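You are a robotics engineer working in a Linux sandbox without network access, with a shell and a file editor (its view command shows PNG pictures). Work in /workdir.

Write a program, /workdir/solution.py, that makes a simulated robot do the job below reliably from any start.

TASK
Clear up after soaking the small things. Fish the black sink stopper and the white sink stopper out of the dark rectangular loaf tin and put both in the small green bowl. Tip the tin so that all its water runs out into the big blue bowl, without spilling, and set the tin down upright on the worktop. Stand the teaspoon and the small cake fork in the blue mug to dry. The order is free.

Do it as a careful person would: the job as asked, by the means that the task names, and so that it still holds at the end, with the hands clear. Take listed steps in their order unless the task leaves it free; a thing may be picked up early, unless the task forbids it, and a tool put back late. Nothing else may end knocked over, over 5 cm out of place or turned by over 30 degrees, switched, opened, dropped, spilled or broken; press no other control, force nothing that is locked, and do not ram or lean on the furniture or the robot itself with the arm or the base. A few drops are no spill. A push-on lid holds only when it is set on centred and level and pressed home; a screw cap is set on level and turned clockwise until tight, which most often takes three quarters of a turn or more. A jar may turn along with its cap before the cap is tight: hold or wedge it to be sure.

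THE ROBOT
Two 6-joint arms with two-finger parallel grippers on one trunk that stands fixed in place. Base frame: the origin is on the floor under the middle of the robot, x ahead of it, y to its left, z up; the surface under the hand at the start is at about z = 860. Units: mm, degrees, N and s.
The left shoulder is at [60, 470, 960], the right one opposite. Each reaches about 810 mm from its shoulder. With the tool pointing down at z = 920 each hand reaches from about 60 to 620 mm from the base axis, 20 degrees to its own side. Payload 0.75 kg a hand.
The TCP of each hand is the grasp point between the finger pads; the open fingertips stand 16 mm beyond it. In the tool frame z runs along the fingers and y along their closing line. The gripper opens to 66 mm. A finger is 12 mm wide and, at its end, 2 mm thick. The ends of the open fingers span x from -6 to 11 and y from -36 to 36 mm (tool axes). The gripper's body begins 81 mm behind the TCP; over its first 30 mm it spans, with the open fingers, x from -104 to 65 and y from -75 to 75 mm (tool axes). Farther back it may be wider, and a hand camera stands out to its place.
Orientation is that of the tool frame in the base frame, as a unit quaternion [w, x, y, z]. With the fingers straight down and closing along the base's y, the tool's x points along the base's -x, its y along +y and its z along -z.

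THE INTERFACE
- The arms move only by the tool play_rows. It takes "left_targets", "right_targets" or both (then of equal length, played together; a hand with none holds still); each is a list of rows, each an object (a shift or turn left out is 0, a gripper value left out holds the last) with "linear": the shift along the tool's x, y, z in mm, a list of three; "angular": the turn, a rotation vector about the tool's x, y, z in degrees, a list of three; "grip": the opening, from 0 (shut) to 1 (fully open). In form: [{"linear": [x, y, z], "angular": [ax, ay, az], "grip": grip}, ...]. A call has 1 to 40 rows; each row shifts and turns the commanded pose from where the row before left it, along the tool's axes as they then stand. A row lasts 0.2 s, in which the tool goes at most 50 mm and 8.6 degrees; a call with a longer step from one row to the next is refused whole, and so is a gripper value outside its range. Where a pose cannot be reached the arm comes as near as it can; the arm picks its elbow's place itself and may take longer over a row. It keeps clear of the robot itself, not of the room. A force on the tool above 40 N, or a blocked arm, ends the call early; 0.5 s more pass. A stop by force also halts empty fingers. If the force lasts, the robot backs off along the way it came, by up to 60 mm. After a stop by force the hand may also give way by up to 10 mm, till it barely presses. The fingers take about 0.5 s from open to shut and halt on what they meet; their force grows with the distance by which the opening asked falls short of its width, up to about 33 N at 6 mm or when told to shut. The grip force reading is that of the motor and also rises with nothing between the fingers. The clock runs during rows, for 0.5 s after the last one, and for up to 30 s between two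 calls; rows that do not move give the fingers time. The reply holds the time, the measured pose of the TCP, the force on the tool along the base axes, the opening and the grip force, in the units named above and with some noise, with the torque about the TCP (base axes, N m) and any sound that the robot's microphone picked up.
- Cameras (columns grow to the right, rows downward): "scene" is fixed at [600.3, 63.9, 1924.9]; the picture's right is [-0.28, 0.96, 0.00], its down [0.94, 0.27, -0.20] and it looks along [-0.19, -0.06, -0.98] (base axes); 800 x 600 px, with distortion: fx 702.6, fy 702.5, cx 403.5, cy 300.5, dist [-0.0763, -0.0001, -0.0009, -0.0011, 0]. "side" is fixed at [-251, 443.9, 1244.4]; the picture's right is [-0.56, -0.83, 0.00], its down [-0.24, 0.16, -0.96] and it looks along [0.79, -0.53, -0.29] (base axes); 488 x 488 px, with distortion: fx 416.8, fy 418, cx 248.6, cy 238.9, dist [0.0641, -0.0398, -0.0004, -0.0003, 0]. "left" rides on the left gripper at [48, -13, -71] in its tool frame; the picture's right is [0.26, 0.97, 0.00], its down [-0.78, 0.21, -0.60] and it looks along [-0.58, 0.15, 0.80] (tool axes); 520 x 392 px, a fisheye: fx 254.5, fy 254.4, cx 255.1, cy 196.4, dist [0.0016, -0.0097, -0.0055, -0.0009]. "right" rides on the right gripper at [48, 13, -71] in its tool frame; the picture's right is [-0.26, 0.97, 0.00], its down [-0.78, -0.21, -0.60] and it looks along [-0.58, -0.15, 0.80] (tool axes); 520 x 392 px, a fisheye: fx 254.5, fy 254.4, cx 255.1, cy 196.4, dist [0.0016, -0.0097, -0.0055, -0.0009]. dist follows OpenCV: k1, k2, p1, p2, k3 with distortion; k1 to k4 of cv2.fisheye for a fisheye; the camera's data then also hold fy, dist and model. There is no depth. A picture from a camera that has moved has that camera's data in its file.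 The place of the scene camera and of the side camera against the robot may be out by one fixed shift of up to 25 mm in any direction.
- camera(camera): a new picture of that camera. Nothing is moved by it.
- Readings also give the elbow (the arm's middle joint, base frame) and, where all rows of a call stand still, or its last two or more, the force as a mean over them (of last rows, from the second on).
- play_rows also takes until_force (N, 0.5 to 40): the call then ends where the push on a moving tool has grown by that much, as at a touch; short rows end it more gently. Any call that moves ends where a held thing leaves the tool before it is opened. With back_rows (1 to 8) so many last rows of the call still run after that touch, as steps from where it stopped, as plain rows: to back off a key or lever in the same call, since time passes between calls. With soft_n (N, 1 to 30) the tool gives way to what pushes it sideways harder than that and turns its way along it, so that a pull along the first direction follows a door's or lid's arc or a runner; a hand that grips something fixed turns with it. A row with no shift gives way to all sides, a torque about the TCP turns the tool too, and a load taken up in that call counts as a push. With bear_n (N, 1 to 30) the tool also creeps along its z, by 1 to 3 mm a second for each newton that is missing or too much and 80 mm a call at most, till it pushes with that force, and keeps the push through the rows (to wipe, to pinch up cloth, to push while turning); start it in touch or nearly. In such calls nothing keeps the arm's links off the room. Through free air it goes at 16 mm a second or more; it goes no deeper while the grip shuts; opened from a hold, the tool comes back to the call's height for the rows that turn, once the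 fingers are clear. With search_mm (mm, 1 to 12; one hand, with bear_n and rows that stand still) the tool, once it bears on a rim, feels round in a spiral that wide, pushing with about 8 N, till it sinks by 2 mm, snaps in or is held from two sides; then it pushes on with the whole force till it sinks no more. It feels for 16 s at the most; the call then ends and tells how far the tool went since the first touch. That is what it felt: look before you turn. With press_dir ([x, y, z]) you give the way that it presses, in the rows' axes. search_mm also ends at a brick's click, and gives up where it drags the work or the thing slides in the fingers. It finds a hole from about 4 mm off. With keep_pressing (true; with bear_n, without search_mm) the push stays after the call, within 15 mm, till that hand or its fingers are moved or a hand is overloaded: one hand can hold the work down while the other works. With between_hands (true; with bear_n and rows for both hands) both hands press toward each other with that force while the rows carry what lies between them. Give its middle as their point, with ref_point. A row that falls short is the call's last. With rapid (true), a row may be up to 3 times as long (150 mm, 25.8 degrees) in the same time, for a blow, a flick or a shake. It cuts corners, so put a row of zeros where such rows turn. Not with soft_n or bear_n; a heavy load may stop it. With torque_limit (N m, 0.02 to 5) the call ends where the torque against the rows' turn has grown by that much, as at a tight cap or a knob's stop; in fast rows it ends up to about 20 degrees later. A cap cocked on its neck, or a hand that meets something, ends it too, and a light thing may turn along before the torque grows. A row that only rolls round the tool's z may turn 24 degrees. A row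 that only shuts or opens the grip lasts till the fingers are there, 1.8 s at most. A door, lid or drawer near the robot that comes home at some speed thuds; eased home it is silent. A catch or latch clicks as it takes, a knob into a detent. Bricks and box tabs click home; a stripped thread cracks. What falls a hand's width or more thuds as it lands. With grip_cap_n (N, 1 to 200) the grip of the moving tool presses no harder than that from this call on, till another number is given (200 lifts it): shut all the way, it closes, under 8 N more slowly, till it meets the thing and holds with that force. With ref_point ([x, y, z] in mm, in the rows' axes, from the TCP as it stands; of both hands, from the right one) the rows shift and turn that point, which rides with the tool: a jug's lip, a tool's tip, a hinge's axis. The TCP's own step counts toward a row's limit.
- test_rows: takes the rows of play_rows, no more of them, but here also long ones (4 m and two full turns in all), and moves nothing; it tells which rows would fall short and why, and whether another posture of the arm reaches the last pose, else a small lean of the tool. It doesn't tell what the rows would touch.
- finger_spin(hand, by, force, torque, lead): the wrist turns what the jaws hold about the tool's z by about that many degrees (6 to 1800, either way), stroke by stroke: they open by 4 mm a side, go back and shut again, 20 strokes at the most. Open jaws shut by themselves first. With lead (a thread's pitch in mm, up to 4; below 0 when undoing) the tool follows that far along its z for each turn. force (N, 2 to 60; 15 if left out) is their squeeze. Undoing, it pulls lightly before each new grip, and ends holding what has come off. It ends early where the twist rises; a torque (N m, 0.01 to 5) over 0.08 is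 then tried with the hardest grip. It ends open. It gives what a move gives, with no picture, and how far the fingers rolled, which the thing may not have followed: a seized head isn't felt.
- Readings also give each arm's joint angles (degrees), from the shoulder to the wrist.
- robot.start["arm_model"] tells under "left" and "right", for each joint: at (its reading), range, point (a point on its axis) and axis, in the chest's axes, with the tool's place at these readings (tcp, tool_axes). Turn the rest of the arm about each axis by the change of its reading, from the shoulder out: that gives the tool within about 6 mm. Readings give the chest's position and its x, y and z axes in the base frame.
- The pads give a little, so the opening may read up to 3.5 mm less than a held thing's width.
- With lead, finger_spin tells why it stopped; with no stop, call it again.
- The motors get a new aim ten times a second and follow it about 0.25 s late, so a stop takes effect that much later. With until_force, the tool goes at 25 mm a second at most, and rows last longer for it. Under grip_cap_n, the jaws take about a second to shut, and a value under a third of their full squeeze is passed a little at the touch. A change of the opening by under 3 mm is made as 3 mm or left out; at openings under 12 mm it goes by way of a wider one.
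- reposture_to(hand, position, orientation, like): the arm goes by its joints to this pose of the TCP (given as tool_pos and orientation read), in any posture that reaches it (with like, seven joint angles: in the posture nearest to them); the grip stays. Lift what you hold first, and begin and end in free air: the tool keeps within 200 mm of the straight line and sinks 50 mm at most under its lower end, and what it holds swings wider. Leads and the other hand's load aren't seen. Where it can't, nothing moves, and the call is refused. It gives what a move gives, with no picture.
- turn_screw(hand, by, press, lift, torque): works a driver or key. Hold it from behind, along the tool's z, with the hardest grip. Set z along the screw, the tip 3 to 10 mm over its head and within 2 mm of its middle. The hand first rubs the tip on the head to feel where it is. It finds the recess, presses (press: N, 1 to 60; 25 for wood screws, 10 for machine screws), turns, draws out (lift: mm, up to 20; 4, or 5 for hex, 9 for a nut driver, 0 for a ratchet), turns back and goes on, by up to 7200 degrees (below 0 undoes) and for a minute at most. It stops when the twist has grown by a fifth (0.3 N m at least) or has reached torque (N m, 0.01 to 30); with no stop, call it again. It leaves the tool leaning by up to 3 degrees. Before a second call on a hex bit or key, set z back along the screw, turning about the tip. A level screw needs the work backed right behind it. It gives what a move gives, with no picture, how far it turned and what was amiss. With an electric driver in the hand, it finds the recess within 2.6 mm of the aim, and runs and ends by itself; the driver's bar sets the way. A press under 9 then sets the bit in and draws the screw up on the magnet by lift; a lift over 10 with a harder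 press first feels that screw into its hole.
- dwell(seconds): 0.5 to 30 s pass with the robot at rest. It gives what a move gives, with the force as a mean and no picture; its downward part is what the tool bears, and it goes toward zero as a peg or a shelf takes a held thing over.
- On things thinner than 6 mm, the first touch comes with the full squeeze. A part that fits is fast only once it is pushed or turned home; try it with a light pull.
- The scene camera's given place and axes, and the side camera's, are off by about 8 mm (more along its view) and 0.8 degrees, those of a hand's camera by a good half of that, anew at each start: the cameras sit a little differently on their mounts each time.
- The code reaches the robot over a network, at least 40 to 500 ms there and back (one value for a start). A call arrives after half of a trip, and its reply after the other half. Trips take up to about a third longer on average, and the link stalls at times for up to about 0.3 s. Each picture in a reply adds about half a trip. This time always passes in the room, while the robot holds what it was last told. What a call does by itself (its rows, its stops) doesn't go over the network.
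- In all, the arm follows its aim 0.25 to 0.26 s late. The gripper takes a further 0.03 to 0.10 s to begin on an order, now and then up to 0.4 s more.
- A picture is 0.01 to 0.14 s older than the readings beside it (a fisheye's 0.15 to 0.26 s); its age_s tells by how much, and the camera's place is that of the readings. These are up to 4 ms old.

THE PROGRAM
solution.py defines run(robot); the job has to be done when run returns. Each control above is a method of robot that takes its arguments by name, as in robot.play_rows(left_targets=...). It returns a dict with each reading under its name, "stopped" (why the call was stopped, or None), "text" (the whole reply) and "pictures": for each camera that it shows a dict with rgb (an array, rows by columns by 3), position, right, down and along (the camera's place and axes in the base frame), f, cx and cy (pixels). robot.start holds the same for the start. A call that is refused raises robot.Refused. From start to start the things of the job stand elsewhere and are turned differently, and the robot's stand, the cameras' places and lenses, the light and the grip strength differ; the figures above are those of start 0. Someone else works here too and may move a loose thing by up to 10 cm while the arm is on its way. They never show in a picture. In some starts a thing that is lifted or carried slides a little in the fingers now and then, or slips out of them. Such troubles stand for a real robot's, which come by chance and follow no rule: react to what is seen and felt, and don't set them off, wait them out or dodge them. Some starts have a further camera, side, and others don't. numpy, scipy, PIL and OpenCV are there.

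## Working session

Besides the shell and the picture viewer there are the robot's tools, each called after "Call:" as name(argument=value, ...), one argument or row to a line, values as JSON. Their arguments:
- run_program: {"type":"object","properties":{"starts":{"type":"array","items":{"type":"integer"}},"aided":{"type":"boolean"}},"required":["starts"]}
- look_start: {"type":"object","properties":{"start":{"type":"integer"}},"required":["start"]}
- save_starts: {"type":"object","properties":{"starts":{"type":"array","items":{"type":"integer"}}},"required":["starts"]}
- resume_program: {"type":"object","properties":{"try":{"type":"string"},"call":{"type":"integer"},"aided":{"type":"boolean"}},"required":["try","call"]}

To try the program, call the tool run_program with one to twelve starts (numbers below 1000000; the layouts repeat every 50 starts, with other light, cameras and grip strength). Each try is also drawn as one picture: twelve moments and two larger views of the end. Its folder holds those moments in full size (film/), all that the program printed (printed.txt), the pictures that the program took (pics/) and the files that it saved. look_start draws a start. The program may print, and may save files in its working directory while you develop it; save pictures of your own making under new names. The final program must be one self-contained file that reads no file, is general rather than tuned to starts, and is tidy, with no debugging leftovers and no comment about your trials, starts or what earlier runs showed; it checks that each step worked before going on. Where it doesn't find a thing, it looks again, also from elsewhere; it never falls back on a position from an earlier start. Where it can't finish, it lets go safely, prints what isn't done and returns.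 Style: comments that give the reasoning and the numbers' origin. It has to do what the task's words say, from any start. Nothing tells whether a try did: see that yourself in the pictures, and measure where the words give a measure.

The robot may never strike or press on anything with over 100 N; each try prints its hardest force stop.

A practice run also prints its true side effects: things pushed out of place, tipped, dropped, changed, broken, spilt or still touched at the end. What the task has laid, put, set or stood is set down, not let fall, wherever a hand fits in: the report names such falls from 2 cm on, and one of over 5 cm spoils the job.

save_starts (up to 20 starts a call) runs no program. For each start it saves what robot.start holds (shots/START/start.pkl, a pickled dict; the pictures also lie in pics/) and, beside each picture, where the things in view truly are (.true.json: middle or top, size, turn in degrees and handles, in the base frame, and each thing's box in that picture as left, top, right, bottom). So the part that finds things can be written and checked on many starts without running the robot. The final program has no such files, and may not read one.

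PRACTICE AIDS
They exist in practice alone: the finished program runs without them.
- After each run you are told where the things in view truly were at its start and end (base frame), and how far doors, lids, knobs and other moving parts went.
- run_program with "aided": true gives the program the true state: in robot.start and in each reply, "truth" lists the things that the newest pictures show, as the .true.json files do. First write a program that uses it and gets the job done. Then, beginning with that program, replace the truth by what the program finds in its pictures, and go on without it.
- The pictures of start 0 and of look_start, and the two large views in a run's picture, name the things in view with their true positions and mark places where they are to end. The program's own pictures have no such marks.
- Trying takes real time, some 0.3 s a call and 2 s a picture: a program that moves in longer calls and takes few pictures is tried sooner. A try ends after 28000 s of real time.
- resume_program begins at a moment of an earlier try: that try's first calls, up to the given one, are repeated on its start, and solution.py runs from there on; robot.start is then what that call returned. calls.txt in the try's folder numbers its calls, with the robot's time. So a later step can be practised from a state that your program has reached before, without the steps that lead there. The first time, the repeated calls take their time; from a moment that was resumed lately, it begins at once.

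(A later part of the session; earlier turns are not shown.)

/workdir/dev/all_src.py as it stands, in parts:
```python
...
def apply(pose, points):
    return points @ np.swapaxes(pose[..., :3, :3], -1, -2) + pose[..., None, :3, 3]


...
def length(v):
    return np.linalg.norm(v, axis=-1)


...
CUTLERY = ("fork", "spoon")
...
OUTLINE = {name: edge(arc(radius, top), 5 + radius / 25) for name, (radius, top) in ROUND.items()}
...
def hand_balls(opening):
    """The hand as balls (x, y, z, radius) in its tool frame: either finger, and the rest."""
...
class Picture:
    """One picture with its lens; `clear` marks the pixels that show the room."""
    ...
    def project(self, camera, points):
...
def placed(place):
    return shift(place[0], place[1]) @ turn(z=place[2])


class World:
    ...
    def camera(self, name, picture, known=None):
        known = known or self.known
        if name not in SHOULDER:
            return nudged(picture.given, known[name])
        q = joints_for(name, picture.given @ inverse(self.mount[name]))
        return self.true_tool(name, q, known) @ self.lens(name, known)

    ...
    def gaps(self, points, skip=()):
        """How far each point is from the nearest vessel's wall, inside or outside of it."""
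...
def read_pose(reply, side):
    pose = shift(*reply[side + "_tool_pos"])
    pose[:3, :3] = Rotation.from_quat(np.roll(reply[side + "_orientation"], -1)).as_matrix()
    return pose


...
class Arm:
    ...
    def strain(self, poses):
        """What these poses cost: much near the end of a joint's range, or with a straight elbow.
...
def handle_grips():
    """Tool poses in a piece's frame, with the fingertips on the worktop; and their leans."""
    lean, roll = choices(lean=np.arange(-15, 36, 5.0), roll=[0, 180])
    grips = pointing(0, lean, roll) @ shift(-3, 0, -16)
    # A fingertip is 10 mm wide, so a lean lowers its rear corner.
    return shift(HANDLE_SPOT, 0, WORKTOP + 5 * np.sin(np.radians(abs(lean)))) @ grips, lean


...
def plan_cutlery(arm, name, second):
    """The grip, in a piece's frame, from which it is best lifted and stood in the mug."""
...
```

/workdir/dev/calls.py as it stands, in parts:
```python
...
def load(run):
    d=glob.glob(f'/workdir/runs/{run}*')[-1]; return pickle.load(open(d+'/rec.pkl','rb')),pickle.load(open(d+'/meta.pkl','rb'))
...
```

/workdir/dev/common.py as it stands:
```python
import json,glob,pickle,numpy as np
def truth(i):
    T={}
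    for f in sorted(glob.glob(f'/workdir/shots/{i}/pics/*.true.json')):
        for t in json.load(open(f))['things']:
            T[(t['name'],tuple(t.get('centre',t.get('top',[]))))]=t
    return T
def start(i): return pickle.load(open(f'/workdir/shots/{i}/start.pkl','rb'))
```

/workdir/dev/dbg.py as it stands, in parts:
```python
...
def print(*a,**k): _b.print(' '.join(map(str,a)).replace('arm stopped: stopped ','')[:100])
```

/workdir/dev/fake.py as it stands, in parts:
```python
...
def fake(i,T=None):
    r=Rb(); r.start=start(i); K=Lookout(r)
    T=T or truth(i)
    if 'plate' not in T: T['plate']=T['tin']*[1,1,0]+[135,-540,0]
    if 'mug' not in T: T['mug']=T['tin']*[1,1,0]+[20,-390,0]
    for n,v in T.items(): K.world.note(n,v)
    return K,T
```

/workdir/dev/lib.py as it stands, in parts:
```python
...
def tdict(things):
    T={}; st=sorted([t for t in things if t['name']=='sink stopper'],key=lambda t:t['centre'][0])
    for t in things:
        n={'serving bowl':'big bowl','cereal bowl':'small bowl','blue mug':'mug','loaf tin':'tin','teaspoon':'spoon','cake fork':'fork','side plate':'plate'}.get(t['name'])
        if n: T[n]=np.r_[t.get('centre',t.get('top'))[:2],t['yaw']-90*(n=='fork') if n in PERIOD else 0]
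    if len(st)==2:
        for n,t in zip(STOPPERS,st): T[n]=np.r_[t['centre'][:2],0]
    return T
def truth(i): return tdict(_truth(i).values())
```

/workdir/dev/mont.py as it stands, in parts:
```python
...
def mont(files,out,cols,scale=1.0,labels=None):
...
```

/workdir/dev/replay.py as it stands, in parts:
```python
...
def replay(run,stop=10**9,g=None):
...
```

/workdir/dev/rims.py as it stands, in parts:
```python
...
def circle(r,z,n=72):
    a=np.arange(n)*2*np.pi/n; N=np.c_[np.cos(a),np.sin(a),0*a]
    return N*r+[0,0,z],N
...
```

View /workdir/runs/018_start7/pics/009_scene.png

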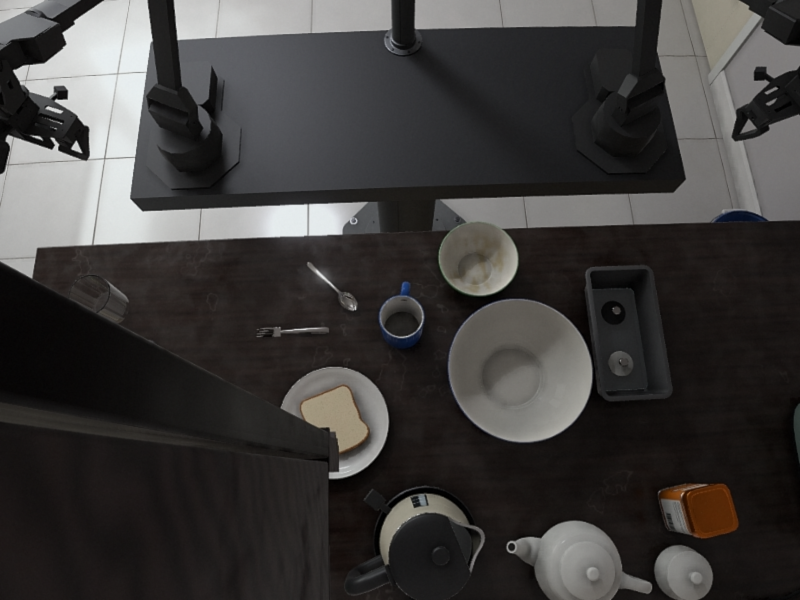

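```bash
cd /workdir/dev; cat lib.py replay.py vp.py m.py mont.py fake.py; python calls.py 018_start5 135 200 spoon | cut -c1-220
```

```text
import glob,sys
src=''.join(open(f).read() for f in sorted(glob.glob('/workdir/src/p[0-9]*.py')))
exec(compile(src,'src','exec'))
open('/workdir/dev/all_src.py','w').write(src)
from common import truth as _truth,start
from mont import mont
import pickle
np.set_printoptions(precision=1, suppress=True, linewidth=200)
def tdict(things):
    T={}; st=sorted([t for t in things if t['name']=='sink stopper'],key=lambda t:t['centre'][0])
    for t in things:
        n={'serving bowl':'big bowl','cereal bowl':'small bowl','blue mug':'mug','loaf tin':'tin','teaspoon':'spoon','cake fork':'fork','side plate':'plate'}.get(t['name'])
        if n: T[n]=np.r_[t.get('centre',t.get('top'))[:2],t['yaw']-90*(n=='fork') if n in PERIOD else 0]
    if len(st)==2:
        for n,t in zip(STOPPERS,st): T[n]=np.r_[t['centre'][:2],0]
    return T
def truth(i): return tdict(_truth(i).values())
import sys,glob,pickle
class End(Exception): pass
class Replay:
    replay=True
    class Refused(Exception): pass
    def __init__(s,run,stop=10**9):
        s.log=pickle.load(open(glob.glob(f'/workdir/runs/{run}*')[-1]+'/rec.pkl','rb')); s.start=s.log[0][2]; s.i=0; s.stop=stop
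    def __getattr__(s,name):
        def call(**kw):
            s.i+=1
            if s.i>=len(s.log) or s.i>s.stop: raise End('end')
            n,k,r=s.log[s.i]
            if n!=name or k.get('camera')!=kw.get('camera'): raise End(f'diverged at {s.i}: {n} vs {name}')
            return r
        return call
def load():
    g={}; exec(compile(open('/workdir/solution.py').read(),'/workdir/solution.py','exec'),g); return g
def replay(run,stop=10**9,g=None):
    g=g or load()
    try: g['run'](Replay(run,stop))
    except Exception as e:
        print('ended:',type(e).__name__,e); tb=e.__traceback__; fr={}
        while tb: fr[tb.tb_frame.f_code.co_name]=tb.tb_frame.f_locals; tb=tb.tb_next
        return g,fr
    return g,None
import sys,glob,cv2,numpy as np
from mont import mont
run=glob.glob(f'/workdir/runs/{sys.argv[1]}*')[-1]; F=sorted(glob.glob(run+'/pics/*.png')+glob.glob(run+'/pics/*.jpg'))
F=[f for f in F if not f.split('/')[-1].startswith('000')]
if len(sys.argv)<3: print([(i,f.split('/')[-1][:-4]) for i,f in enumerate(F)]); sys.exit()
idx=eval(sys.argv[2]); cols=int(sys.argv[3]) if len(sys.argv)>3 else 4; sc=float(sys.argv[4]) if len(sys.argv)>4 else .8
ims=[]
for i in idx:
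    im=(255*(cv2.imread(F[i])/255.)**0.7).astype('uint8'); s=sc*min(520/im.shape[1],392/im.shape[0])
    ims.append(cv2.resize(im,None,fx=s,fy=s,interpolation=cv2.INTER_AREA if s<1 else cv2.INTER_CUBIC))
mont(ims,'/workdir/dev/z.png',cols,1,[F[i].split('/')[-1][:-4] for i in idx])
import sys,cv2,numpy as np
from mont import mont
idx=eval(sys.argv[1]); ims=[]
for i in idx:
    im=cv2.imread(f'/workdir/shots/{i}/pics/000_scene.png'); im=(255*(im/255.)**0.65).astype('uint8')
    ims.append(cv2.resize(im[130:],None,fx=.48,fy=.48,interpolation=cv2.INTER_AREA))
mont(ims,'/workdir/dev/z.png',4,1,[str(i) for i in idx])
import sys,cv2,numpy as np
def mont(files,out,cols,scale=1.0,labels=None):
    ims=[]
    for i,f in enumerate(files):
        im=cv2.imread(f) if isinstance(f,str) else f.copy()
        if scale!=1: im=cv2.resize(im,None,fx=scale,fy=scale,interpolation=cv2.INTER_AREA if scale<1 else cv2.INTER_CUBIC)
        if labels is not None: cv2.putText(im,str(labels[i]),(4,16),0,0.55,(0,255,255),2)
        ims.append(im)
    h=max(i.shape[0] for i in ims); w=max(i.shape[1] for i in ims)
    rows=(len(ims)+cols-1)//cols
    M=np.zeros((rows*h,cols*w,3),np.uint8)
    for k,im in enumerate(ims):
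        M[k//cols*h:k//cols*h+im.shape[0],k%cols*w:k%cols*w+im.shape[1]]=im
    cv2.imwrite(out,M)
from lib import *
class Rb: pass
def fake(i,T=None):
    r=Rb(); r.start=start(i); K=Lookout(r)
    T=T or truth(i)
    if 'plate' not in T: T['plate']=T['tin']*[1,1,0]+[135,-540,0]
    if 'mug' not in T: T['mug']=T['tin']*[1,1,0]+[20,-390,0]
    for n,v in T.items(): K.world.note(n,v)
    return K,T
135 stand_cut:1153>rise>glide t256 n5 [581,-128,1105] lag [5,4,-31,-2,2,0] q [46,25,71,-69,48,-102] w 29.8 F [2,-2,-9] [ 445 -141  867] y-82 t0 
136 withdraw:906>park>swing t262 n30 [256,-555,1150] lag [3,-3,-1,0,0,0] q [-27,-25,97,4,108,-3] w 65.7 F [11,-5,9] [ 445 -141  867] y-82 t0 
138 stand_cut:1141>size_up>swing t272 n20 [406,-180,1046] lag [-2,-3,-3,-1,0,0] q [35,15,74,12,87,-64] w 65.7 F [-15,-11,-6] [ 445 -141  867] y-82 t0 
140 stand_cut:1142>close_in>glide t276 n13 [438,-104,967] lag [0,-5,-4,-1,0,0] q [39,31,63,12,81,-62] w 29.8 F [-18,-15,-4] [ 445 -141  867] y-82 t0 
142 stand_cut:1142>close_in>glide t279 n7 [441,-97,932] lag [2,-2,2,-1,0,0] q [40,33,67,13,74,-63] w 29.8 F [5,4,8] [ 445 -141  867] y-82 t0 
144 withdraw:906>park>rise>glide t282 n11 [413,-119,1040] lag [4,4,-19,-2,1,0] q [40,25,59,13,91,-60] w 29.8 F [17,16,4] [ 445 -141  867] y-82 t0 
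145 withdraw:906>park>swing t287 n20 [257,-553,1150] lag [3,0,-1,0,0,0] q [-27,-25,97,5,108,-3] w 65.7 F [11,-4,9] [ 445 -141  867] y-82 t0 
147 stand_cut:1141>size_up>swing t297 n20 [407,-181,1047] lag [-2,-3,-2,-1,0,-1] q [34,15,74,12,87,-64] w 65.7 F [-16,-12,-6] [ 445 -141  867] y-82 t0 
149 stand_cut:1142>close_in>glide t301 n13 [437,-103,967] lag [-1,-4,-4,-1,0,0] q [40,32,62,12,81,-62] w 29.8 F [-18,-15,-3] [ 445 -141  867] y-82 t0 
151 stand_cut:1142>close_in>glide t304 n7 [442,-97,932] lag [2,-1,1,-1,0,0] q [40,33,67,13,73,-63] w 29.8 F [3,3,7] [ 445 -141  867] y-82 t0 
153 stand_cut:1142>close_in>glide t306 n7 [439,-101,894] lag [1,-2,3,-1,-1,0] q [40,34,72,13,68,-64] w 29.8 F [3,4,7] [ 445 -141  867] y-82 t0 
155 stand_cut:1143>touch_dow>glide t309 n7 [443,-97,888] lag [4,-1,16,0,-2,0] q [40,35,72,13,66,-64] w 29.8 F [-7,-6,14] [ 445 -141  867] y-82 t0 
156 stand_cut:1143>touch_dow t310 n1 [443,-98,887] lag [0,0,0,0,0,0] q [40,35,72,13,66,-63] w 29.8 F [2,2,6] [ 445 -141  867] y-82 t0 
157 stand_cut:1144>take_hold>grip t311 n2 [443,-98,887] lag [0,0,0,0,0,0] q [40,35,72,13,66,-63] w 0.0 F [-1,-1,5] [ 445 -141  867] y-82 t0 
158 stand_cut:1144>take_hold>grip t313 n2 [443,-98,887] lag [0,0,0,0,0,0] q [40,35,72,13,66,-63] w 30.0 F [-2,-2,5] [ 445 -141  867] y-82 t0 
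159 withdraw:906>park>rise>glide t316 n13 [416,-121,1041] lag [4,4,-18,-2,1,0] q [40,25,59,12,91,-60] w 30.0 F [17,14,2] [ 445 -141  867] y-82 t0 
160 withdraw:906>park>swing t321 n20 [258,-554,1149] lag [4,-2,0,0,0,0] q [-27,-25,97,4,107,-4] w 65.9 F [11,-4,10] [ 445 -141  867] y-82 t0 
162 stand_cut:1141>size_up>swing t330 n20 [407,-181,1048] lag [-2,-3,-1,-1,1,-1] q [34,15,73,12,88,-64] w 65.9 F [-16,-11,-6] [ 445 -141  867] y-82 t0 
164 stand_cut:1142>close_in>glide t334 n13 [437,-102,968] lag [-1,-3,-3,-1,0,0] q [40,32,62,12,81,-61] w 30.0 F [-18,-16,-3] [ 445 -141  867] y-82 t0 
166 stand_cut:1142>close_in>glide t337 n7 [440,-98,930] lag [0,-1,0,-1,-1,0] q [40,32,69,13,72,-63] w 30.0 F [6,5,7] [ 445 -141  867] y-82 t0 
168 stand_cut:1142>close_in>glide t340 n7 [442,-100,893] lag [2,-1,1,-1,-1,0] q [40,35,71,13,68,-63] w 30.0 F [4,3,6] [ 445 -141  867] y-82 t0 
170 stand_cut:1143>touch_dow>glide t343 n7 [445,-97,887] lag [7,1,14,0,-2,-1] q [40,35,72,13,65,-64] w 30.0 F [10,9,18] [ 445 -141  867] y-82 t0 
171 stand_cut:1143>touch_dow t344 n1 [445,-98,887] lag [0,-1,0,0,0,0] q [40,35,72,13,66,-64] w 30.0 F [3,4,6] [ 445 -141  867] y-82 t0 
172 stand_cut:1144>take_hold>grip t345 n2 [445,-98,887] lag [0,-1,0,0,0,0] q [40,35,72,13,66,-64] w 0.0 F [-5,-2,2] [ 445 -141  867] y-82 t0 
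173 stand_cut:1144>take_hold>grip t346 n2 [445,-98,887] lag [0,-1,0,0,0,0] q [40,35,72,13,65,-64] w 30.0 F [-4,-3,2] [ 445 -141  867] y-82 t0 
174 withdraw:906>park>rise>glide t350 n13 [417,-123,1040] lag [4,2,-19,-2,1,0] q [39,25,60,12,90,-60] w 30.0 F [10,9,-1] [ 445 -141  867] y-82 t0 
175 withdraw:906>park>swing t354 n20 [257,-555,1148] lag [3,-2,-1,0,0,0] q [-27,-25,97,4,108,-4] w 65.9 F [11,-4,8] [ 445 -141  867] y-82 t0 
177 stand_cut:1141>size_up>swing t364 n20 [407,-183,1046] lag [-3,-5,-2,-1,0,0] q [34,15,74,12,87,-65] w 65.9 F [-16,-12,-7] [ 445 -141  867] y-82 t0 
179 stand_cut:1142>close_in>glide t368 n13 [436,-104,968] lag [-2,-5,-3,-1,0,0] q [40,31,63,12,81,-62] w 30.0 F [-16,-15,-4] [ 445 -141  867] y-82 t0 
181 stand_cut:1142>close_in>glide t371 n7 [442,-96,932] lag [1,0,2,0,0,0] q [40,33,67,13,74,-63] w 30.0 F [3,2,7] [ 445 -141  867] y-82 t0 
183 stand_cut:1142>close_in>glide t374 n7 [440,-101,894] lag [1,-1,3,-1,-1,0] q [40,35,72,13,68,-64] w 30.0 F [3,4,7] [ 445 -141  867] y-82 t0 
185 stand_cut:1143>touch_dow>glide t376 n7 [445,-98,887] lag [6,0,15,0,-2,0] q [40,35,73,13,65,-64] w 30.0 F [5,5,17] [ 445 -141  867] y-82 t0 
186 stand_cut:1143>touch_dow t377 n1 [445,-98,887] lag [0,-1,0,-1,0,0] q [40,35,72,13,66,-64] w 30.0 F [-12,-10,1] [ 445 -141  867] y-82 t0 
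187 stand_cut:1144>take_hold>grip t378 n2 [445,-98,887] lag [0,0,0,-1,0,0] q [40,35,72,13,65,-63] w 0.0 F [1,1,6] [ 445 -141  867] y-82 t0 
188 stand_cut:1144>take_hold>grip t380 n2 [445,-98,887] lag [0,0,0,-1,0,0] q [40,35,72,13,66,-64] w 30.0 F [-13,-9,0] [ 445 -141  867] y-82 t0 
189 withdraw:906>park>rise>glide t383 n13 [417,-122,1042] lag [4,2,-17,-2,1,0] q [40,24,60,12,90,-60] w 30.0 F [20,17,5] [ 445 -141  867] y-82 t0 
190 withdraw:906>park>swing t388 n20 [257,-555,1150] lag [2,-2,1,0,0,0] q [-27,-25,97,4,108,-4] w 65.9 F [11,-4,10] [ 445 -141  867] y-82 t0 
192 stand_cut:1141>size_up>swing t397 n20 [407,-183,1048] lag [-3,-4,-1,-1,0,-1] q [34,14,74,12,87,-64] w 65.9 F [-14,-9,-6] [ 445 -141  867] y-82 t0 
194 stand_cut:1142>close_in>glide t401 n13 [438,-103,966] lag [1,-3,-5,-1,0,0] q [40,32,63,12,81,-62] w 30.0 F [-20,-16,-5] [ 445 -141  867] y-82 t0 
196 stand_cut:1142>close_in>glide t404 n7 [440,-98,934] lag [1,-2,2,0,0,0] q [40,33,68,13,74,-63] w 30.0 F [4,4,6] [ 445 -141  867] y-82 t0 
198 stand_cut:1142>close_in>glide t407 n7 [440,-100,892] lag [1,-1,2,0,0,0] q [40,35,72,13,68,-64] w 30.0 F [4,4,6] [ 445 -141  867] y-82 t0 
200 stand_cut:1143>touch_dow>glide t409 n6 [441,-99,881] lag [2,-1,8,0,-1,0] q [40,36,73,13,66,-64] w 30.7 F [9,6,19] [ 445 -141  867] y-82 t0 
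```

```bash
cd /workdir/dev; python why.py 018_start5,154,1 018_start5,161,1,mug 018_start5,199,1 018_start5,143,1; ls ../runs/018_start5/film; python calls.py 018_start5 136 200 mug x | grep -E "^(137|146|154|161|176|191|199) " | cut -c1-100
```

```text
ended: End end
ended: End end
ended: End end
ended: End end
00_0s.png
01_35s.png
02_69s.png
03_96s.png
04_128s.png
05_157s.png
06_231s.png
07_288s.png
08_355s.png
09_409s.png
10_427s.png
11_440s.png
137 scene
146 scene
154 right [ 548 -141  907] y-107 t0
161 scene
176 scene
191 scene
199 right [ 552 -137  907] y-108 t0
```

View /workdir/dev/z.png

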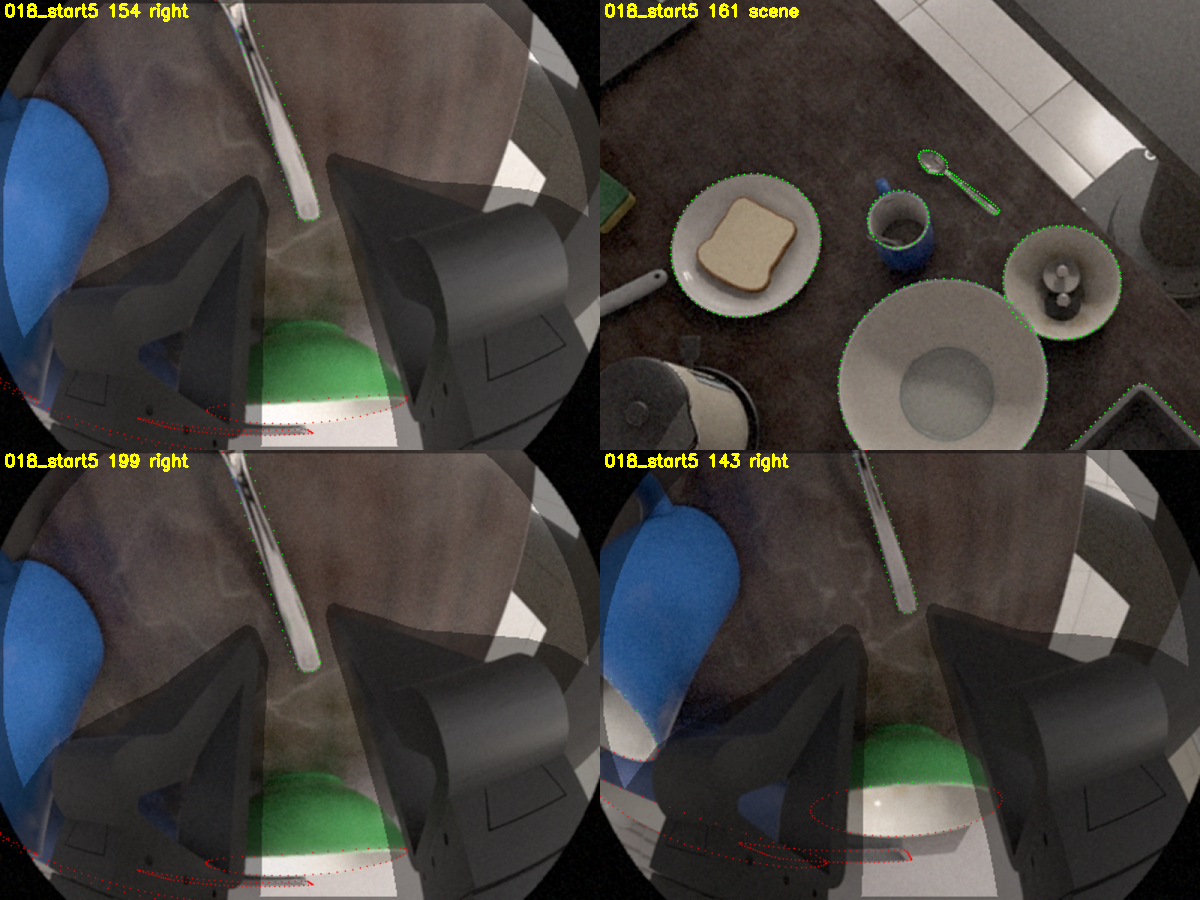

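```bash
cd /workdir/dev; python -c "
import cv2
im=cv2.imread('../runs/018_start5/film/09_409s.png'); print(im.shape)
im=(255*(im/255.)**.6).astype('uint8')
cv2.imwrite('z.png',cv2.resize(im,None,fx=1.5,fy=1.5,interpolation=cv2.INTER_CUBIC))"
```

```text
(400, 640, 3)
```

View /workdir/dev/z.png

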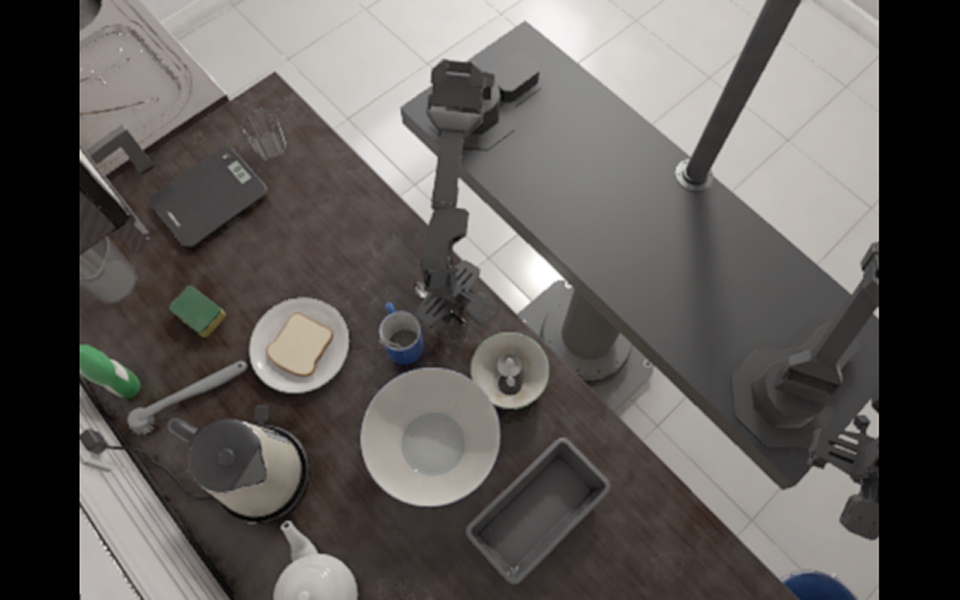

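```bash
cd /workdir/dev; cat > t9.py <<'E'
from fake import *
def clear(arm,tools,opening):
    *f,body=hand_balls(opening); c=apply(tools,body[:,:3])
    return (arm.world.gaps(c)-body[:,3]).min(-1)
for i in range(40):
    K,T=fake(i); arm=K.arms['right']; out=[]
    for n in CUTLERY:
        if n not in T: out.append(n+' ?'); continue
        grips,lean=handle_grips(); tools=K.world[n]@grips
        g=plan_cutlery(arm,n,False); k=np.argmin(np.abs(grips-g).sum((1,2)))
        c=clear(arm,tools,30); s=arm.strain(tools)
        ok=s<5
        out.append(f"{n} lean{lean[k]:.0f} roll{k%2} clear{c[k]:.0f} strain{s[k]:.1f} best{c[ok].max():.0f}@{lean[ok][np.argmax(c[ok])]:.0f}" if c[k]<28 else '')
    if any(out): print(i,*out,sep=' | ')
E
python t9.py
```

```text
3 |  | spoon lean15 roll1 clear25 strain0.0 best31@35
5 |  | spoon lean-5 roll0 clear3 strain0.0 best13@10
8 |  | spoon lean-10 roll1 clear18 strain0.0 best47@-15
9 |  | spoon lean25 roll0 clear9 strain0.0 best10@35
10 |  | spoon lean10 roll1 clear19 strain0.0 best29@30Traceback (most recent call last):
  File "/workdir/dev/t9.py", line 10, in <module>
    g=plan_cutlery(arm,n,False); k=np.argmin(np.abs(grips-g).sum((1,2)))
  File "src", line 1135, in plan_cutlery
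  File "src", line 914, in cheapest
lib.Setback: there is no way to take the spoon
```

```bash
cd /workdir/dev; sed -i 's/        g=plan_cutlery(arm,n,False); k=/        try: g=plan_cutlery(arm,n,False)\n        except Setback: g=grips[6]; n+=" NOWAY"\n        k=/' t9.py; python t9.py; python -c "
from lib import *
for i in (5,9,11,12): print(i,{k:v.round() for k,v in truth(i).items()})"; python m.py "[5,9,10,11,12,13,14,15]"
```

```text
3 |  | spoon lean15 roll1 clear25 strain0.0 best31@35
5 |  | spoon lean-5 roll0 clear3 strain0.0 best13@10
8 |  | spoon lean-10 roll1 clear18 strain0.0 best47@-15
9 |  | spoon lean25 roll0 clear9 strain0.0 best10@35
10 |  | spoon lean10 roll1 clear19 strain0.0 best29@30
12 |  | spoon NOWAY lean0 roll0 clear2 strain1.6 best2@0
18 |  | spoon lean0 roll1 clear26 strain0.0 best51@-15
20 |  | spoon lean-5 roll0 clear7 strain0.0 best23@-15
22 |  | spoon NOWAY lean0 roll0 clear4 strain408.4 best27@-15
25 |  | spoon lean5 roll1 clear23 strain0.0 best44@-15
29 |  | spoon lean30 roll1 clear12 strain0.0 best15@35
31 |  | spoon lean-15 roll1 clear23 strain0.0 best24@-15
33 | fork lean0 roll0 clear28 strain0.0 best52@-15 | spoon lean-5 roll0 clear11 strain0.0 best29@-15
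34 |  | spoon lean-5 roll0 clear21 strain0.0 best48@30
39 |  | spoon lean-15 roll1 clear6 strain0.0 best8@-15
5 {'small bowl': array([450.,  70.,   0.]), 'tin': array([580., 280.,   0.]), 'big bowl': array([645.,  70.,   0.]), 'spoon': array([ 445., -141.,  -82.]), 'mug': array([ 553., -124.,    0.]), 'fork': array([ 540., -339.,  -90.]), 'black stopper': array([530., 280.,   0.]), 'white stopper': array([630., 280.,   0.])}
9 {'small bowl': array([317., 198.,   0.]), 'tin': array([480., 380.,   0.]), 'big bowl': array([545., 170.,   0.]), 'spoon': array([378.,  36.,  98.]), 'mug': array([500., -10.,   0.]), 'fork': array([ 440., -239.,  -90.]), 'black stopper': array([430., 380.,   0.]), 'white stopper': array([530., 380.,   0.])}
11 {'small bowl': array([367., -17.,   0.]), 'tin': array([530., 280.,   0.]), 'big bowl': array([595.,  70.,   0.]), 'spoon': array([ 385., -184.,   46.]), 'mug': array([ 550., -110.,    0.]), 'fork': array([ 490., -339.,  -90.]), 'black stopper': array([480., 280.,   0.]), 'white stopper': array([580., 280.,   0.])}
12 {'small bowl': array([364., 107.,   0.]), 'tin': array([530., 330.,   0.]), 'big bowl': array([595., 120.,   0.]), 'spoon': array([465., -91., -77.]), 'mug': array([550., -60.,   0.]), 'fork': array([ 490., -289.,  -90.]), 'black stopper': array([480., 330.,   0.]), 'white stopper': array([580., 330.,   0.])}
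```

View /workdir/dev/z.png

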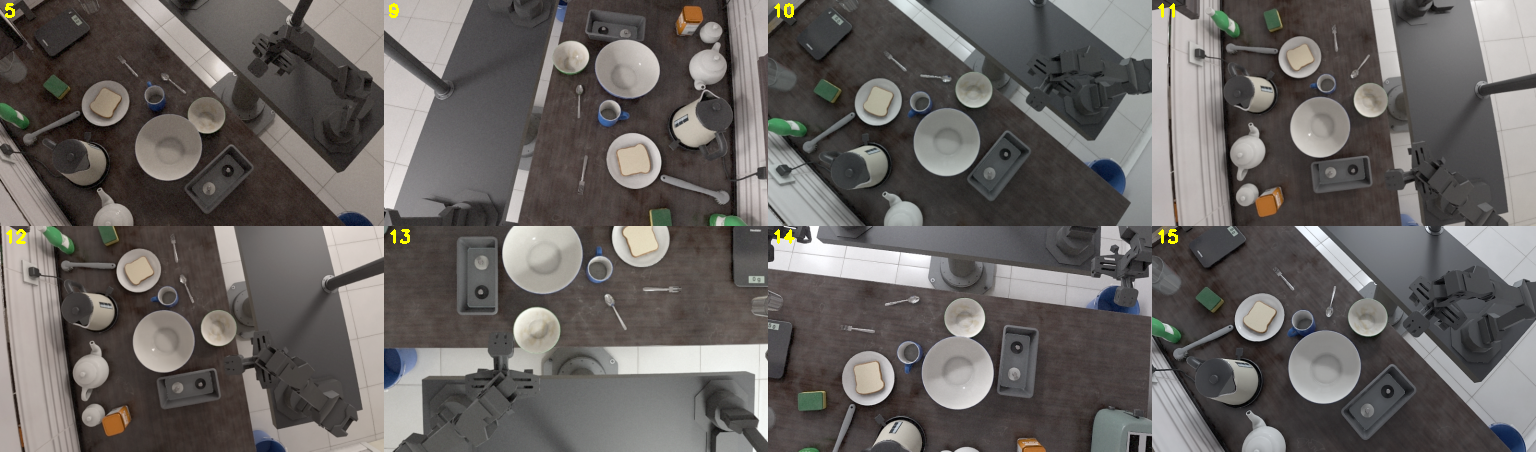

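```bash
cd /workdir/dev; cat > t10.py <<'E'
from lib import *
ims=[]
for i,cam in ((13,'scene'),(12,'scene'),(0,'side'),(15,'scene'),(1,'side'),(3,'side')):
    S=start(i)
    if cam not in S['pictures']: continue
    p=Picture(S['pictures'][cam]); T=read_pose(S,'left')
    c=p.project(p.given,apply(T,np.array([[0,0,-80.]])))[0]
    im=(255*(p.rgb[...,::-1]/255.)**.55).astype('uint8'); h=110
    M=np.array([[2.5,0,-(c[0]-h)*2.5],[0,2.5,-(c[1]-h)*2.5]]); im=cv2.warpAffine(im,M,(550,550),flags=cv2.INTER_CUBIC)
    for z,col in((-81,(0,255,0)),(-111,(0,200,255))):
        b=np.array([(-104,-75,z),(65,-75,z),(65,75,z),(-104,75,z)],float)
        cv2.polylines(im,[((p.project(p.given,apply(T,b))-c+h)*2.5).astype('int32')],True,col,1)
    px=(p.project(p.given,apply(T,np.array([[0,0,0.],[48,-13,-71]])))-c+h)*2.5
    for q in px: cv2.circle(im,tuple(map(int,q)),4,(0,0,255),-1)
    ims.append(im)
mont(ims,'z.png',3)
E
python t10.py
```

```text
(no output)
```

View /workdir/dev/z.png

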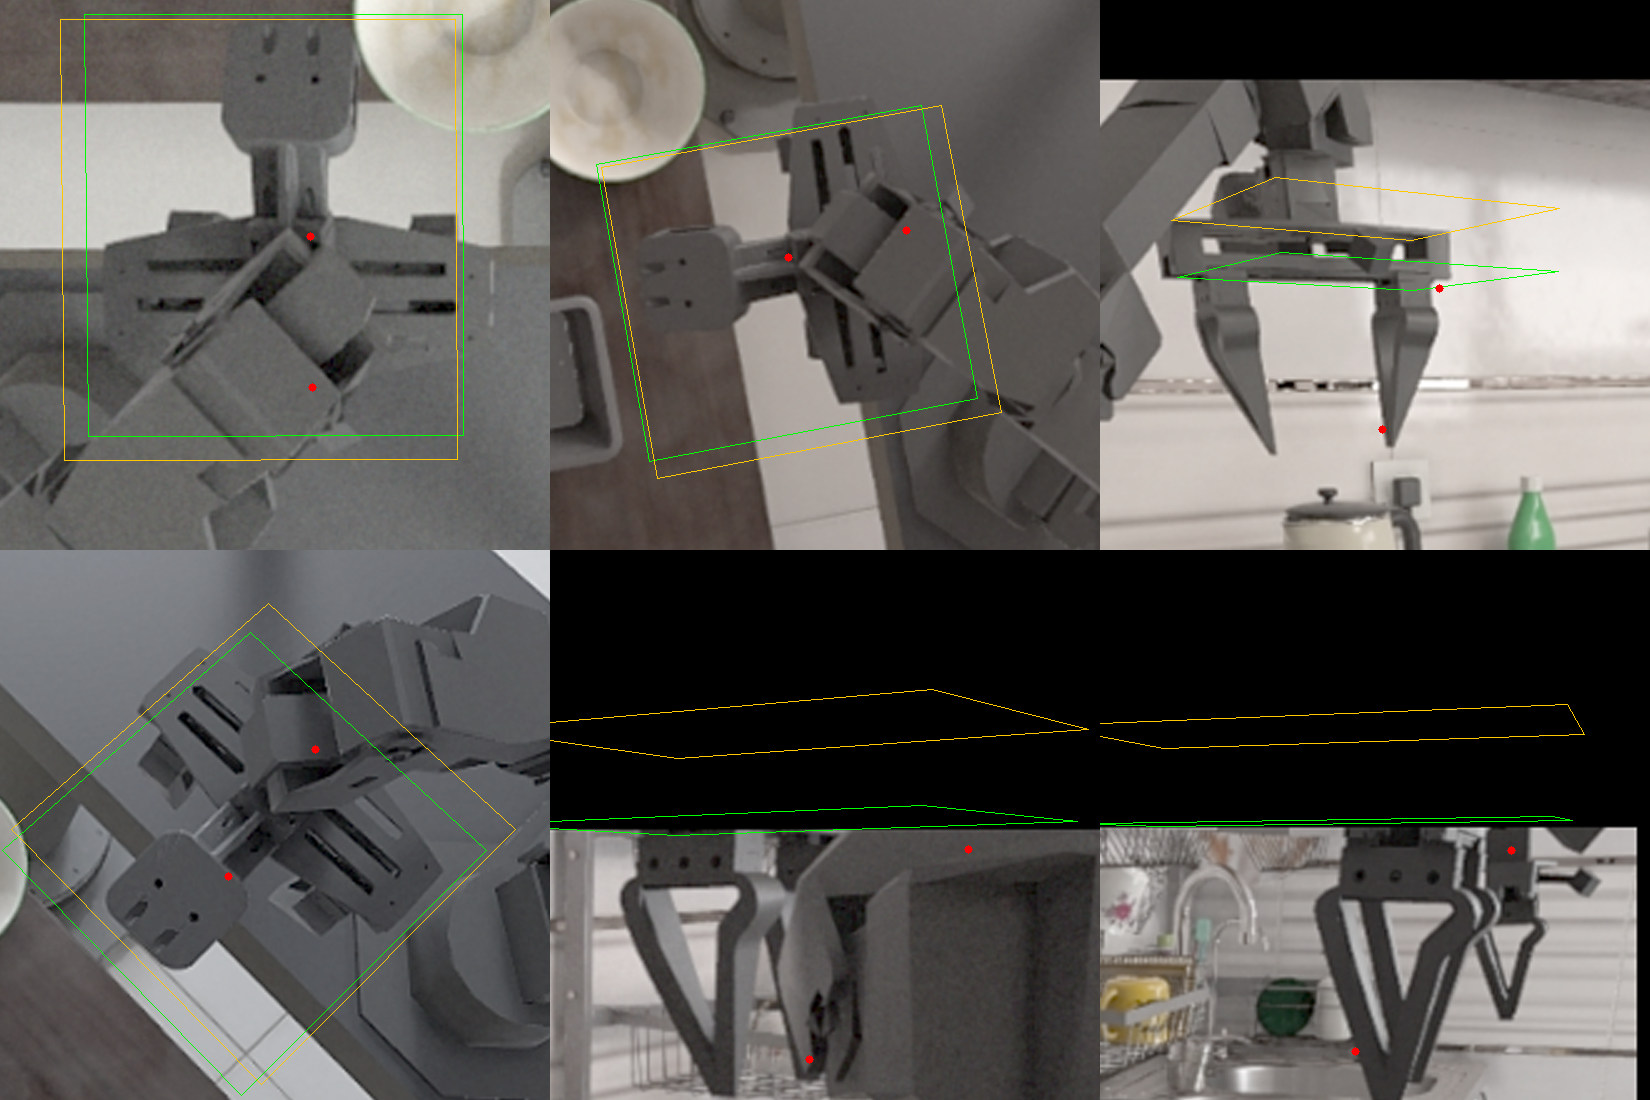

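```bash
cd /workdir/dev; cp -r ../src ../old/src_b; python - <<'E'
from lib import *
from common import truth as tr
t=tr(5); print([v for v in t.values() if v['name']=='blue mug'])
for i in range(40):
    t={v['name']:v for v in tr(i).values()}; T=truth(i)
    if 'mug' not in T or 'spoon' not in T: print(i,'missing',set(OUTLINE)-set(T)); continue
    m=t['blue mug']; sp=placed(T['spoon']); g=apply(sp,np.array([[-42,0,0.]]))[0,:2]
    y=np.radians(m['yaw']); tip=T['mug'][:2]+77*np.array([np.cos(y),np.sin(y)])
    print(i,'spoon',T['spoon'].round(),'mug',T['mug'][:2].round(),m['yaw'],'grip-mug %.0f grip-tip %.0f'%(length(g-T['mug'][:2]),length(g-tip)),'spoon-tip %.0f'%length(apply(sp,OUTLINE['spoon'][:,0])[:,:2]-tip).min()) if length(g-T['mug'][:2])<150 or i==22 else None
E
```

```text
[{'name': 'blue mug', 'top': [553.0, -124.0, 867.0], 'size': [51.0, 51.0], 'yaw': -107.0}]
5 spoon [ 445. -141.  -82.] mug [ 553. -124.] -107.0 grip-mug 116 grip-tip 134 spoon-tip 65
8 spoon [ 392. -119. -141.] mug [550. -60.] 0.0 grip-mug 130 grip-tip 205 spoon-tip 180
9 spoon [378.  36.  98.] mug [500. -10.] 0.0 grip-mug 116 grip-tip 193 spoon-tip 186
10 spoon [ 425. -101.  123.] mug [550. -60.] 0.0 grip-mug 127 grip-tip 195 spoon-tip 187
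12 spoon [465. -91. -77.] mug [550. -60.] 0.0 grip-mug 95 grip-tip 172 spoon-tip 155
20 spoon [ 417. -246.  -76.] mug [ 452. -108.] 163.0 grip-mug 107 grip-tip 123 spoon-tip 95
22 spoon [458. -52. 174.] mug [600. -10.] 0.0 grip-mug 110 grip-tip 183 spoon-tip 157
24 missing {'plate', 'mug'}
29 spoon [ 440. -100.    0.] mug [417. -22.] 1.0 grip-mug 80 grip-tip 125 spoon-tip 65
31 spoon [ 411.  -82. -105.] mug [550. -60.] 0.0 grip-mug 129 grip-tip 206 spoon-tip 198
33 spoon [ 419. -317. -108.] mug [ 448. -169.] -175.0 grip-mug 109 grip-tip 118 spoon-tip 100
34 spoon [380. -70. -56.] mug [500. -10.] 0.0 grip-mug 146 grip-tip 222 spoon-tip 183
39 spoon [ 458. -124.  -97.] mug [550. -60.] 0.0 grip-mug 90 grip-tip 165 spoon-tip 156
```

```bash
cd /workdir/dev; python - <<'E'
from lib import *
ims=[];lab=[]
for i in (7,24):
    for c in ('scene','side','right'):
        f=f'/workdir/shots/{i}/pics/000_{c}.png'; im=cv2.imread(f)
        if im is None: continue
        im=(255*(im/255.)**.6).astype('uint8'); s=400/im.shape[0]; ims.append(cv2.resize(im,None,fx=s,fy=s,interpolation=cv2.INTER_AREA)); lab.append(f'{i} {c}')
    print(i,start(i)['pictures']['scene']['position'])
mont(ims,'z.png',3,1,lab)
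import json
for i in range(40):
    t=json.load(open(f'/workdir/shots/{i}/pics/000_scene.true.json')); t=t['things'] if isinstance(t,dict) and 'things' in t else t
    T=tdict(t if isinstance(t,list) else list(t.values())); m=set(OUTLINE)-set(T)
    if m: print(i,m)
E
```

```text
7 [ 736.8  -25.2 1925.6]
24 [  35.8 -244.5 2189.7]
0 {'plate'}
1 {'plate'}
2 {'plate'}
3 {'plate'}
5 {'plate'}
6 {'plate'}
7 {'plate'}
8 {'plate'}
9 {'plate'}
10 {'plate'}
11 {'plate'}
12 {'plate'}
13 {'plate'}
14 {'plate'}
15 {'plate'}
16 {'plate'}
17 {'plate'}
18 {'plate'}
19 {'plate'}
20 {'plate'}
21 {'plate'}
22 {'plate'}
24 {'plate', 'mug'}
25 {'plate'}
26 {'plate'}
27 {'plate'}
28 {'plate'}
29 {'plate'}
30 {'plate'}
31 {'plate'}
32 {'plate'}
33 {'plate'}
34 {'plate'}
35 {'plate'}
36 {'plate'}
37 {'plate'}
38 {'plate'}
39 {'plate'}
```

View /workdir/dev/z.png

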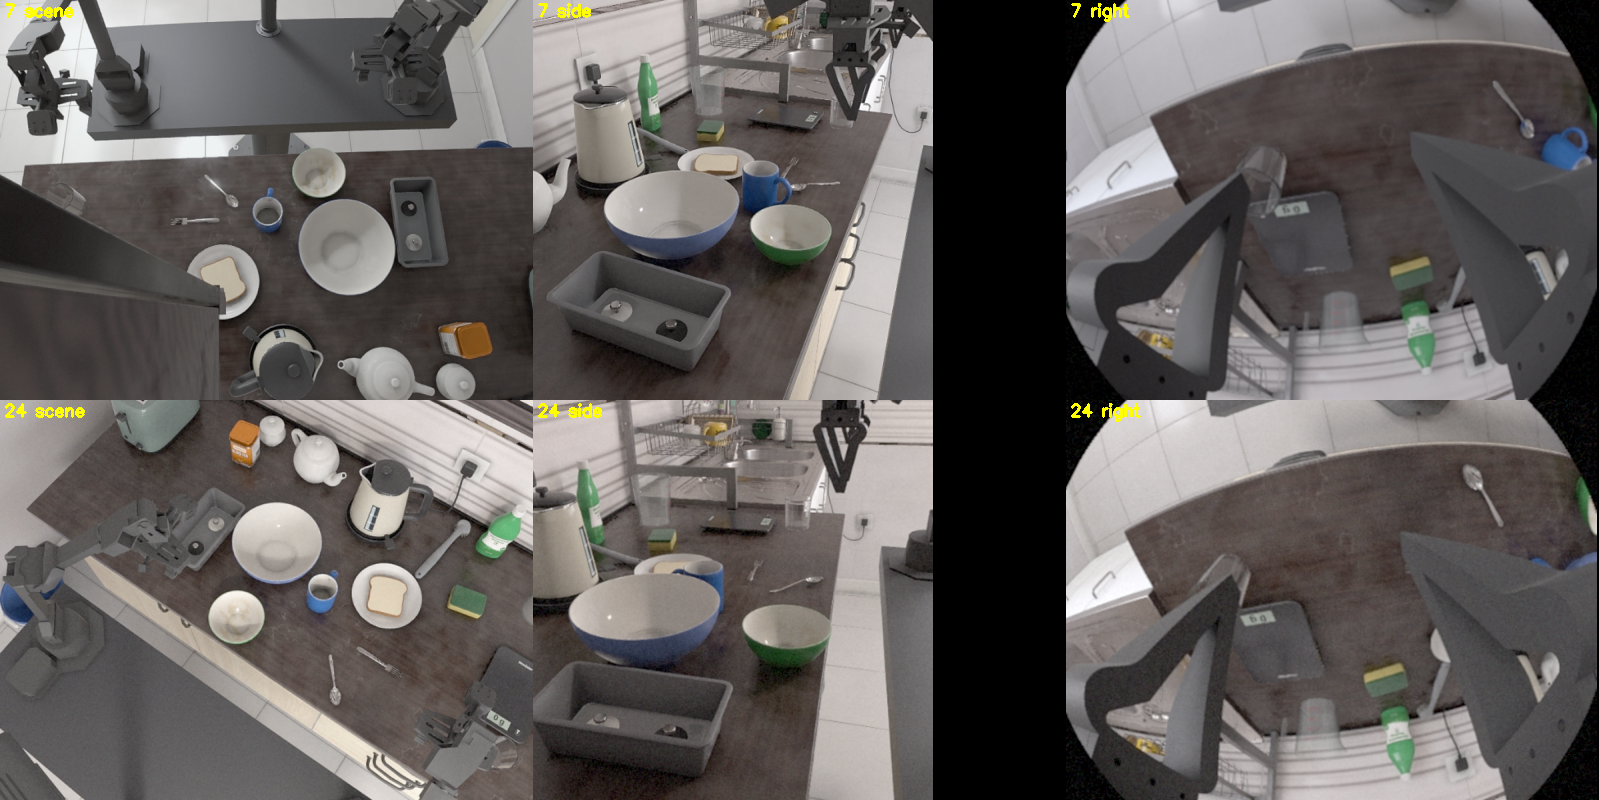

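```bash
cd /workdir/dev; cat > t11.py <<'E'
import sys,numpy as np,replay as R,cv2
from mont import mont
from multiprocessing import Pool
def one(run):
    g=R.load(); g['print']=lambda *a,**k:None; L=g['Lookout']; osv=L.survey; op=L.picture; st={}; V=[]
    def pic(s,*a,**k): st['p']=op(s,*a,**k); return st['p']
    def sv(s,*a,**k):
        r=osv(s,*a,**k); p=st['p']; W=s.world; d={}
        for v in ('small bowl','big bowl','mug'):
            rad,top=g['ROUND'][v]; u=np.linspace(-.85,.85,61); x,y=np.meshgrid(u,u)
            pts=np.stack([x*rad,y*rad,top+0*x],-1)
            d[v]=g['sample'](p.tone,p.project(W.camera('scene',p),g['apply'](W[v],pts)))*(np.hypot(x,y)<.85)
        V.append((set(s.done),d)); return r
    L.picture=pic; L.survey=sv; R.replay(run,10**9,g); return V
runs=['018_start%d'%i for i in (2,3,4,5,8)]
rows=[]
for run,V in zip(runs,Pool(5).map(one,runs)):
    for (d0,a),(d1,b) in zip(V,V[1:]):
        o=[]
        for v in a:
            m=a[v]>0; e=b[v][m]-a[v][m]*np.median(b[v][m]/a[v][m]); o.append('%s %4.1f %4.1f'%(v,np.percentile(abs(e),98),np.percentile(abs(e),90)))
        print(run,*o,d1-d0,sep=' | ')
    V2=[V[0]]+[b for a,b in zip(V,V[1:]) if a[0]!=b[0]]
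    rows.append(np.hstack([x[1][v] for v,ks in (('small bowl',(0,1,2)),('big bowl',(2,3)),('mug',(3,4,5))) for x in [V2[k] for k in ks]]))
cv2.imwrite('z.png',cv2.resize(np.vstack(rows),None,fx=2,fy=2).clip(0,255).astype('uint8'))
E
nproc; python t11.py
```

```text
2
018_start2 | small bowl 100.7 70.1 | big bowl  2.0  1.4 | mug  4.1  2.5 | {'black stopper'}
018_start2 | small bowl 40.9 25.4 | big bowl  2.0  1.4 | mug  3.3  2.2 | {'white stopper'}
018_start2 | small bowl  2.9  1.8 | big bowl 13.7 10.6 | mug  3.3  2.2 | {'tin'}
018_start2 | small bowl  3.1  1.9 | big bowl  1.9  1.3 | mug 39.3 20.6 | {'fork'}
018_start2 | small bowl  2.7  1.8 | big bowl  2.1  1.4 | mug 29.4 21.3 | {'spoon'}
018_start3 | small bowl 101.0 60.2 | big bowl  2.1  1.5 | mug  3.1  2.0 | {'black stopper'}
018_start3 | small bowl 41.5 26.8 | big bowl  2.0  1.4 | mug  3.5  2.0 | {'white stopper'}
018_start3 | small bowl  2.8  1.8 | big bowl 15.3 10.0 | mug  2.9  2.1 | {'tin'}
018_start3 | small bowl  4.6  2.6 | big bowl  2.5  1.6 | mug 22.9  5.8 | {'fork'}
018_start3 | small bowl  3.5  2.2 | big bowl  2.1  1.4 | mug 32.0 20.7 | {'spoon'}
018_start4 | small bowl 97.8 65.4 | big bowl  2.7  1.8 | mug  5.0  3.2 | {'black stopper'}
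018_start4 | small bowl 41.0 24.4 | big bowl  2.7  1.9 | mug  4.8  3.0 | {'white stopper'}
018_start4 | small bowl  4.0  2.6 | big bowl 13.0  9.5 | mug  4.0  2.8 | {'tin'}
018_start4 | small bowl  4.8  2.9 | big bowl  2.7  1.9 | mug 30.9  7.6 | {'fork'}
018_start4 | small bowl  4.2  2.5 | big bowl  2.7  1.8 | mug 46.3 31.3 | {'spoon'}
018_start5 | small bowl 89.6 49.9 | big bowl  4.5  2.9 | mug  7.0  4.9 | {'black stopper'}
018_start5 | small bowl 47.0 28.0 | big bowl  4.3  3.0 | mug  7.1  4.6 | {'white stopper'}
018_start5 | small bowl  6.7  4.1 | big bowl 11.6  8.1 | mug  7.6  4.8 | {'tin'}
018_start5 | small bowl  7.5  4.5 | big bowl  4.3  3.0 | mug 28.4 10.5 | {'fork'}
018_start5 | small bowl  6.8  4.1 | big bowl  4.1  2.9 | mug  8.7  5.6 | set()
018_start5 | small bowl  6.3  3.8 | big bowl  4.1  2.8 | mug 10.0  6.9 | set()
018_start5 | small bowl  7.0  3.9 | big bowl  4.1  2.8 | mug  9.5  6.5 | set()
018_start5 | small bowl  7.4  3.9 | big bowl  4.2  2.9 | mug 11.7  7.0 | set()
018_start5 | small bowl  7.7  4.1 | big bowl  4.3  2.9 | mug 48.5 32.3 | {'spoon'}
018_start8 | small bowl 106.0 74.8 | big bowl  1.7  1.2 | mug  2.8  1.9 | {'black stopper'}
018_start8 | small bowl 51.8 28.7 | big bowl  1.7  1.2 | mug  2.8  1.7 | {'white stopper'}
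018_start8 | small bowl  2.8  1.6 | big bowl 13.7  9.9 | mug  3.0  2.0 | {'tin'}
018_start8 | small bowl  2.6  1.6 | big bowl  1.8  1.3 | mug 48.7 20.0 | {'fork'}
018_start8 | small bowl  3.1  1.5 | big bowl  1.7  1.2 | mug 38.1 20.6 | {'spoon'}
```

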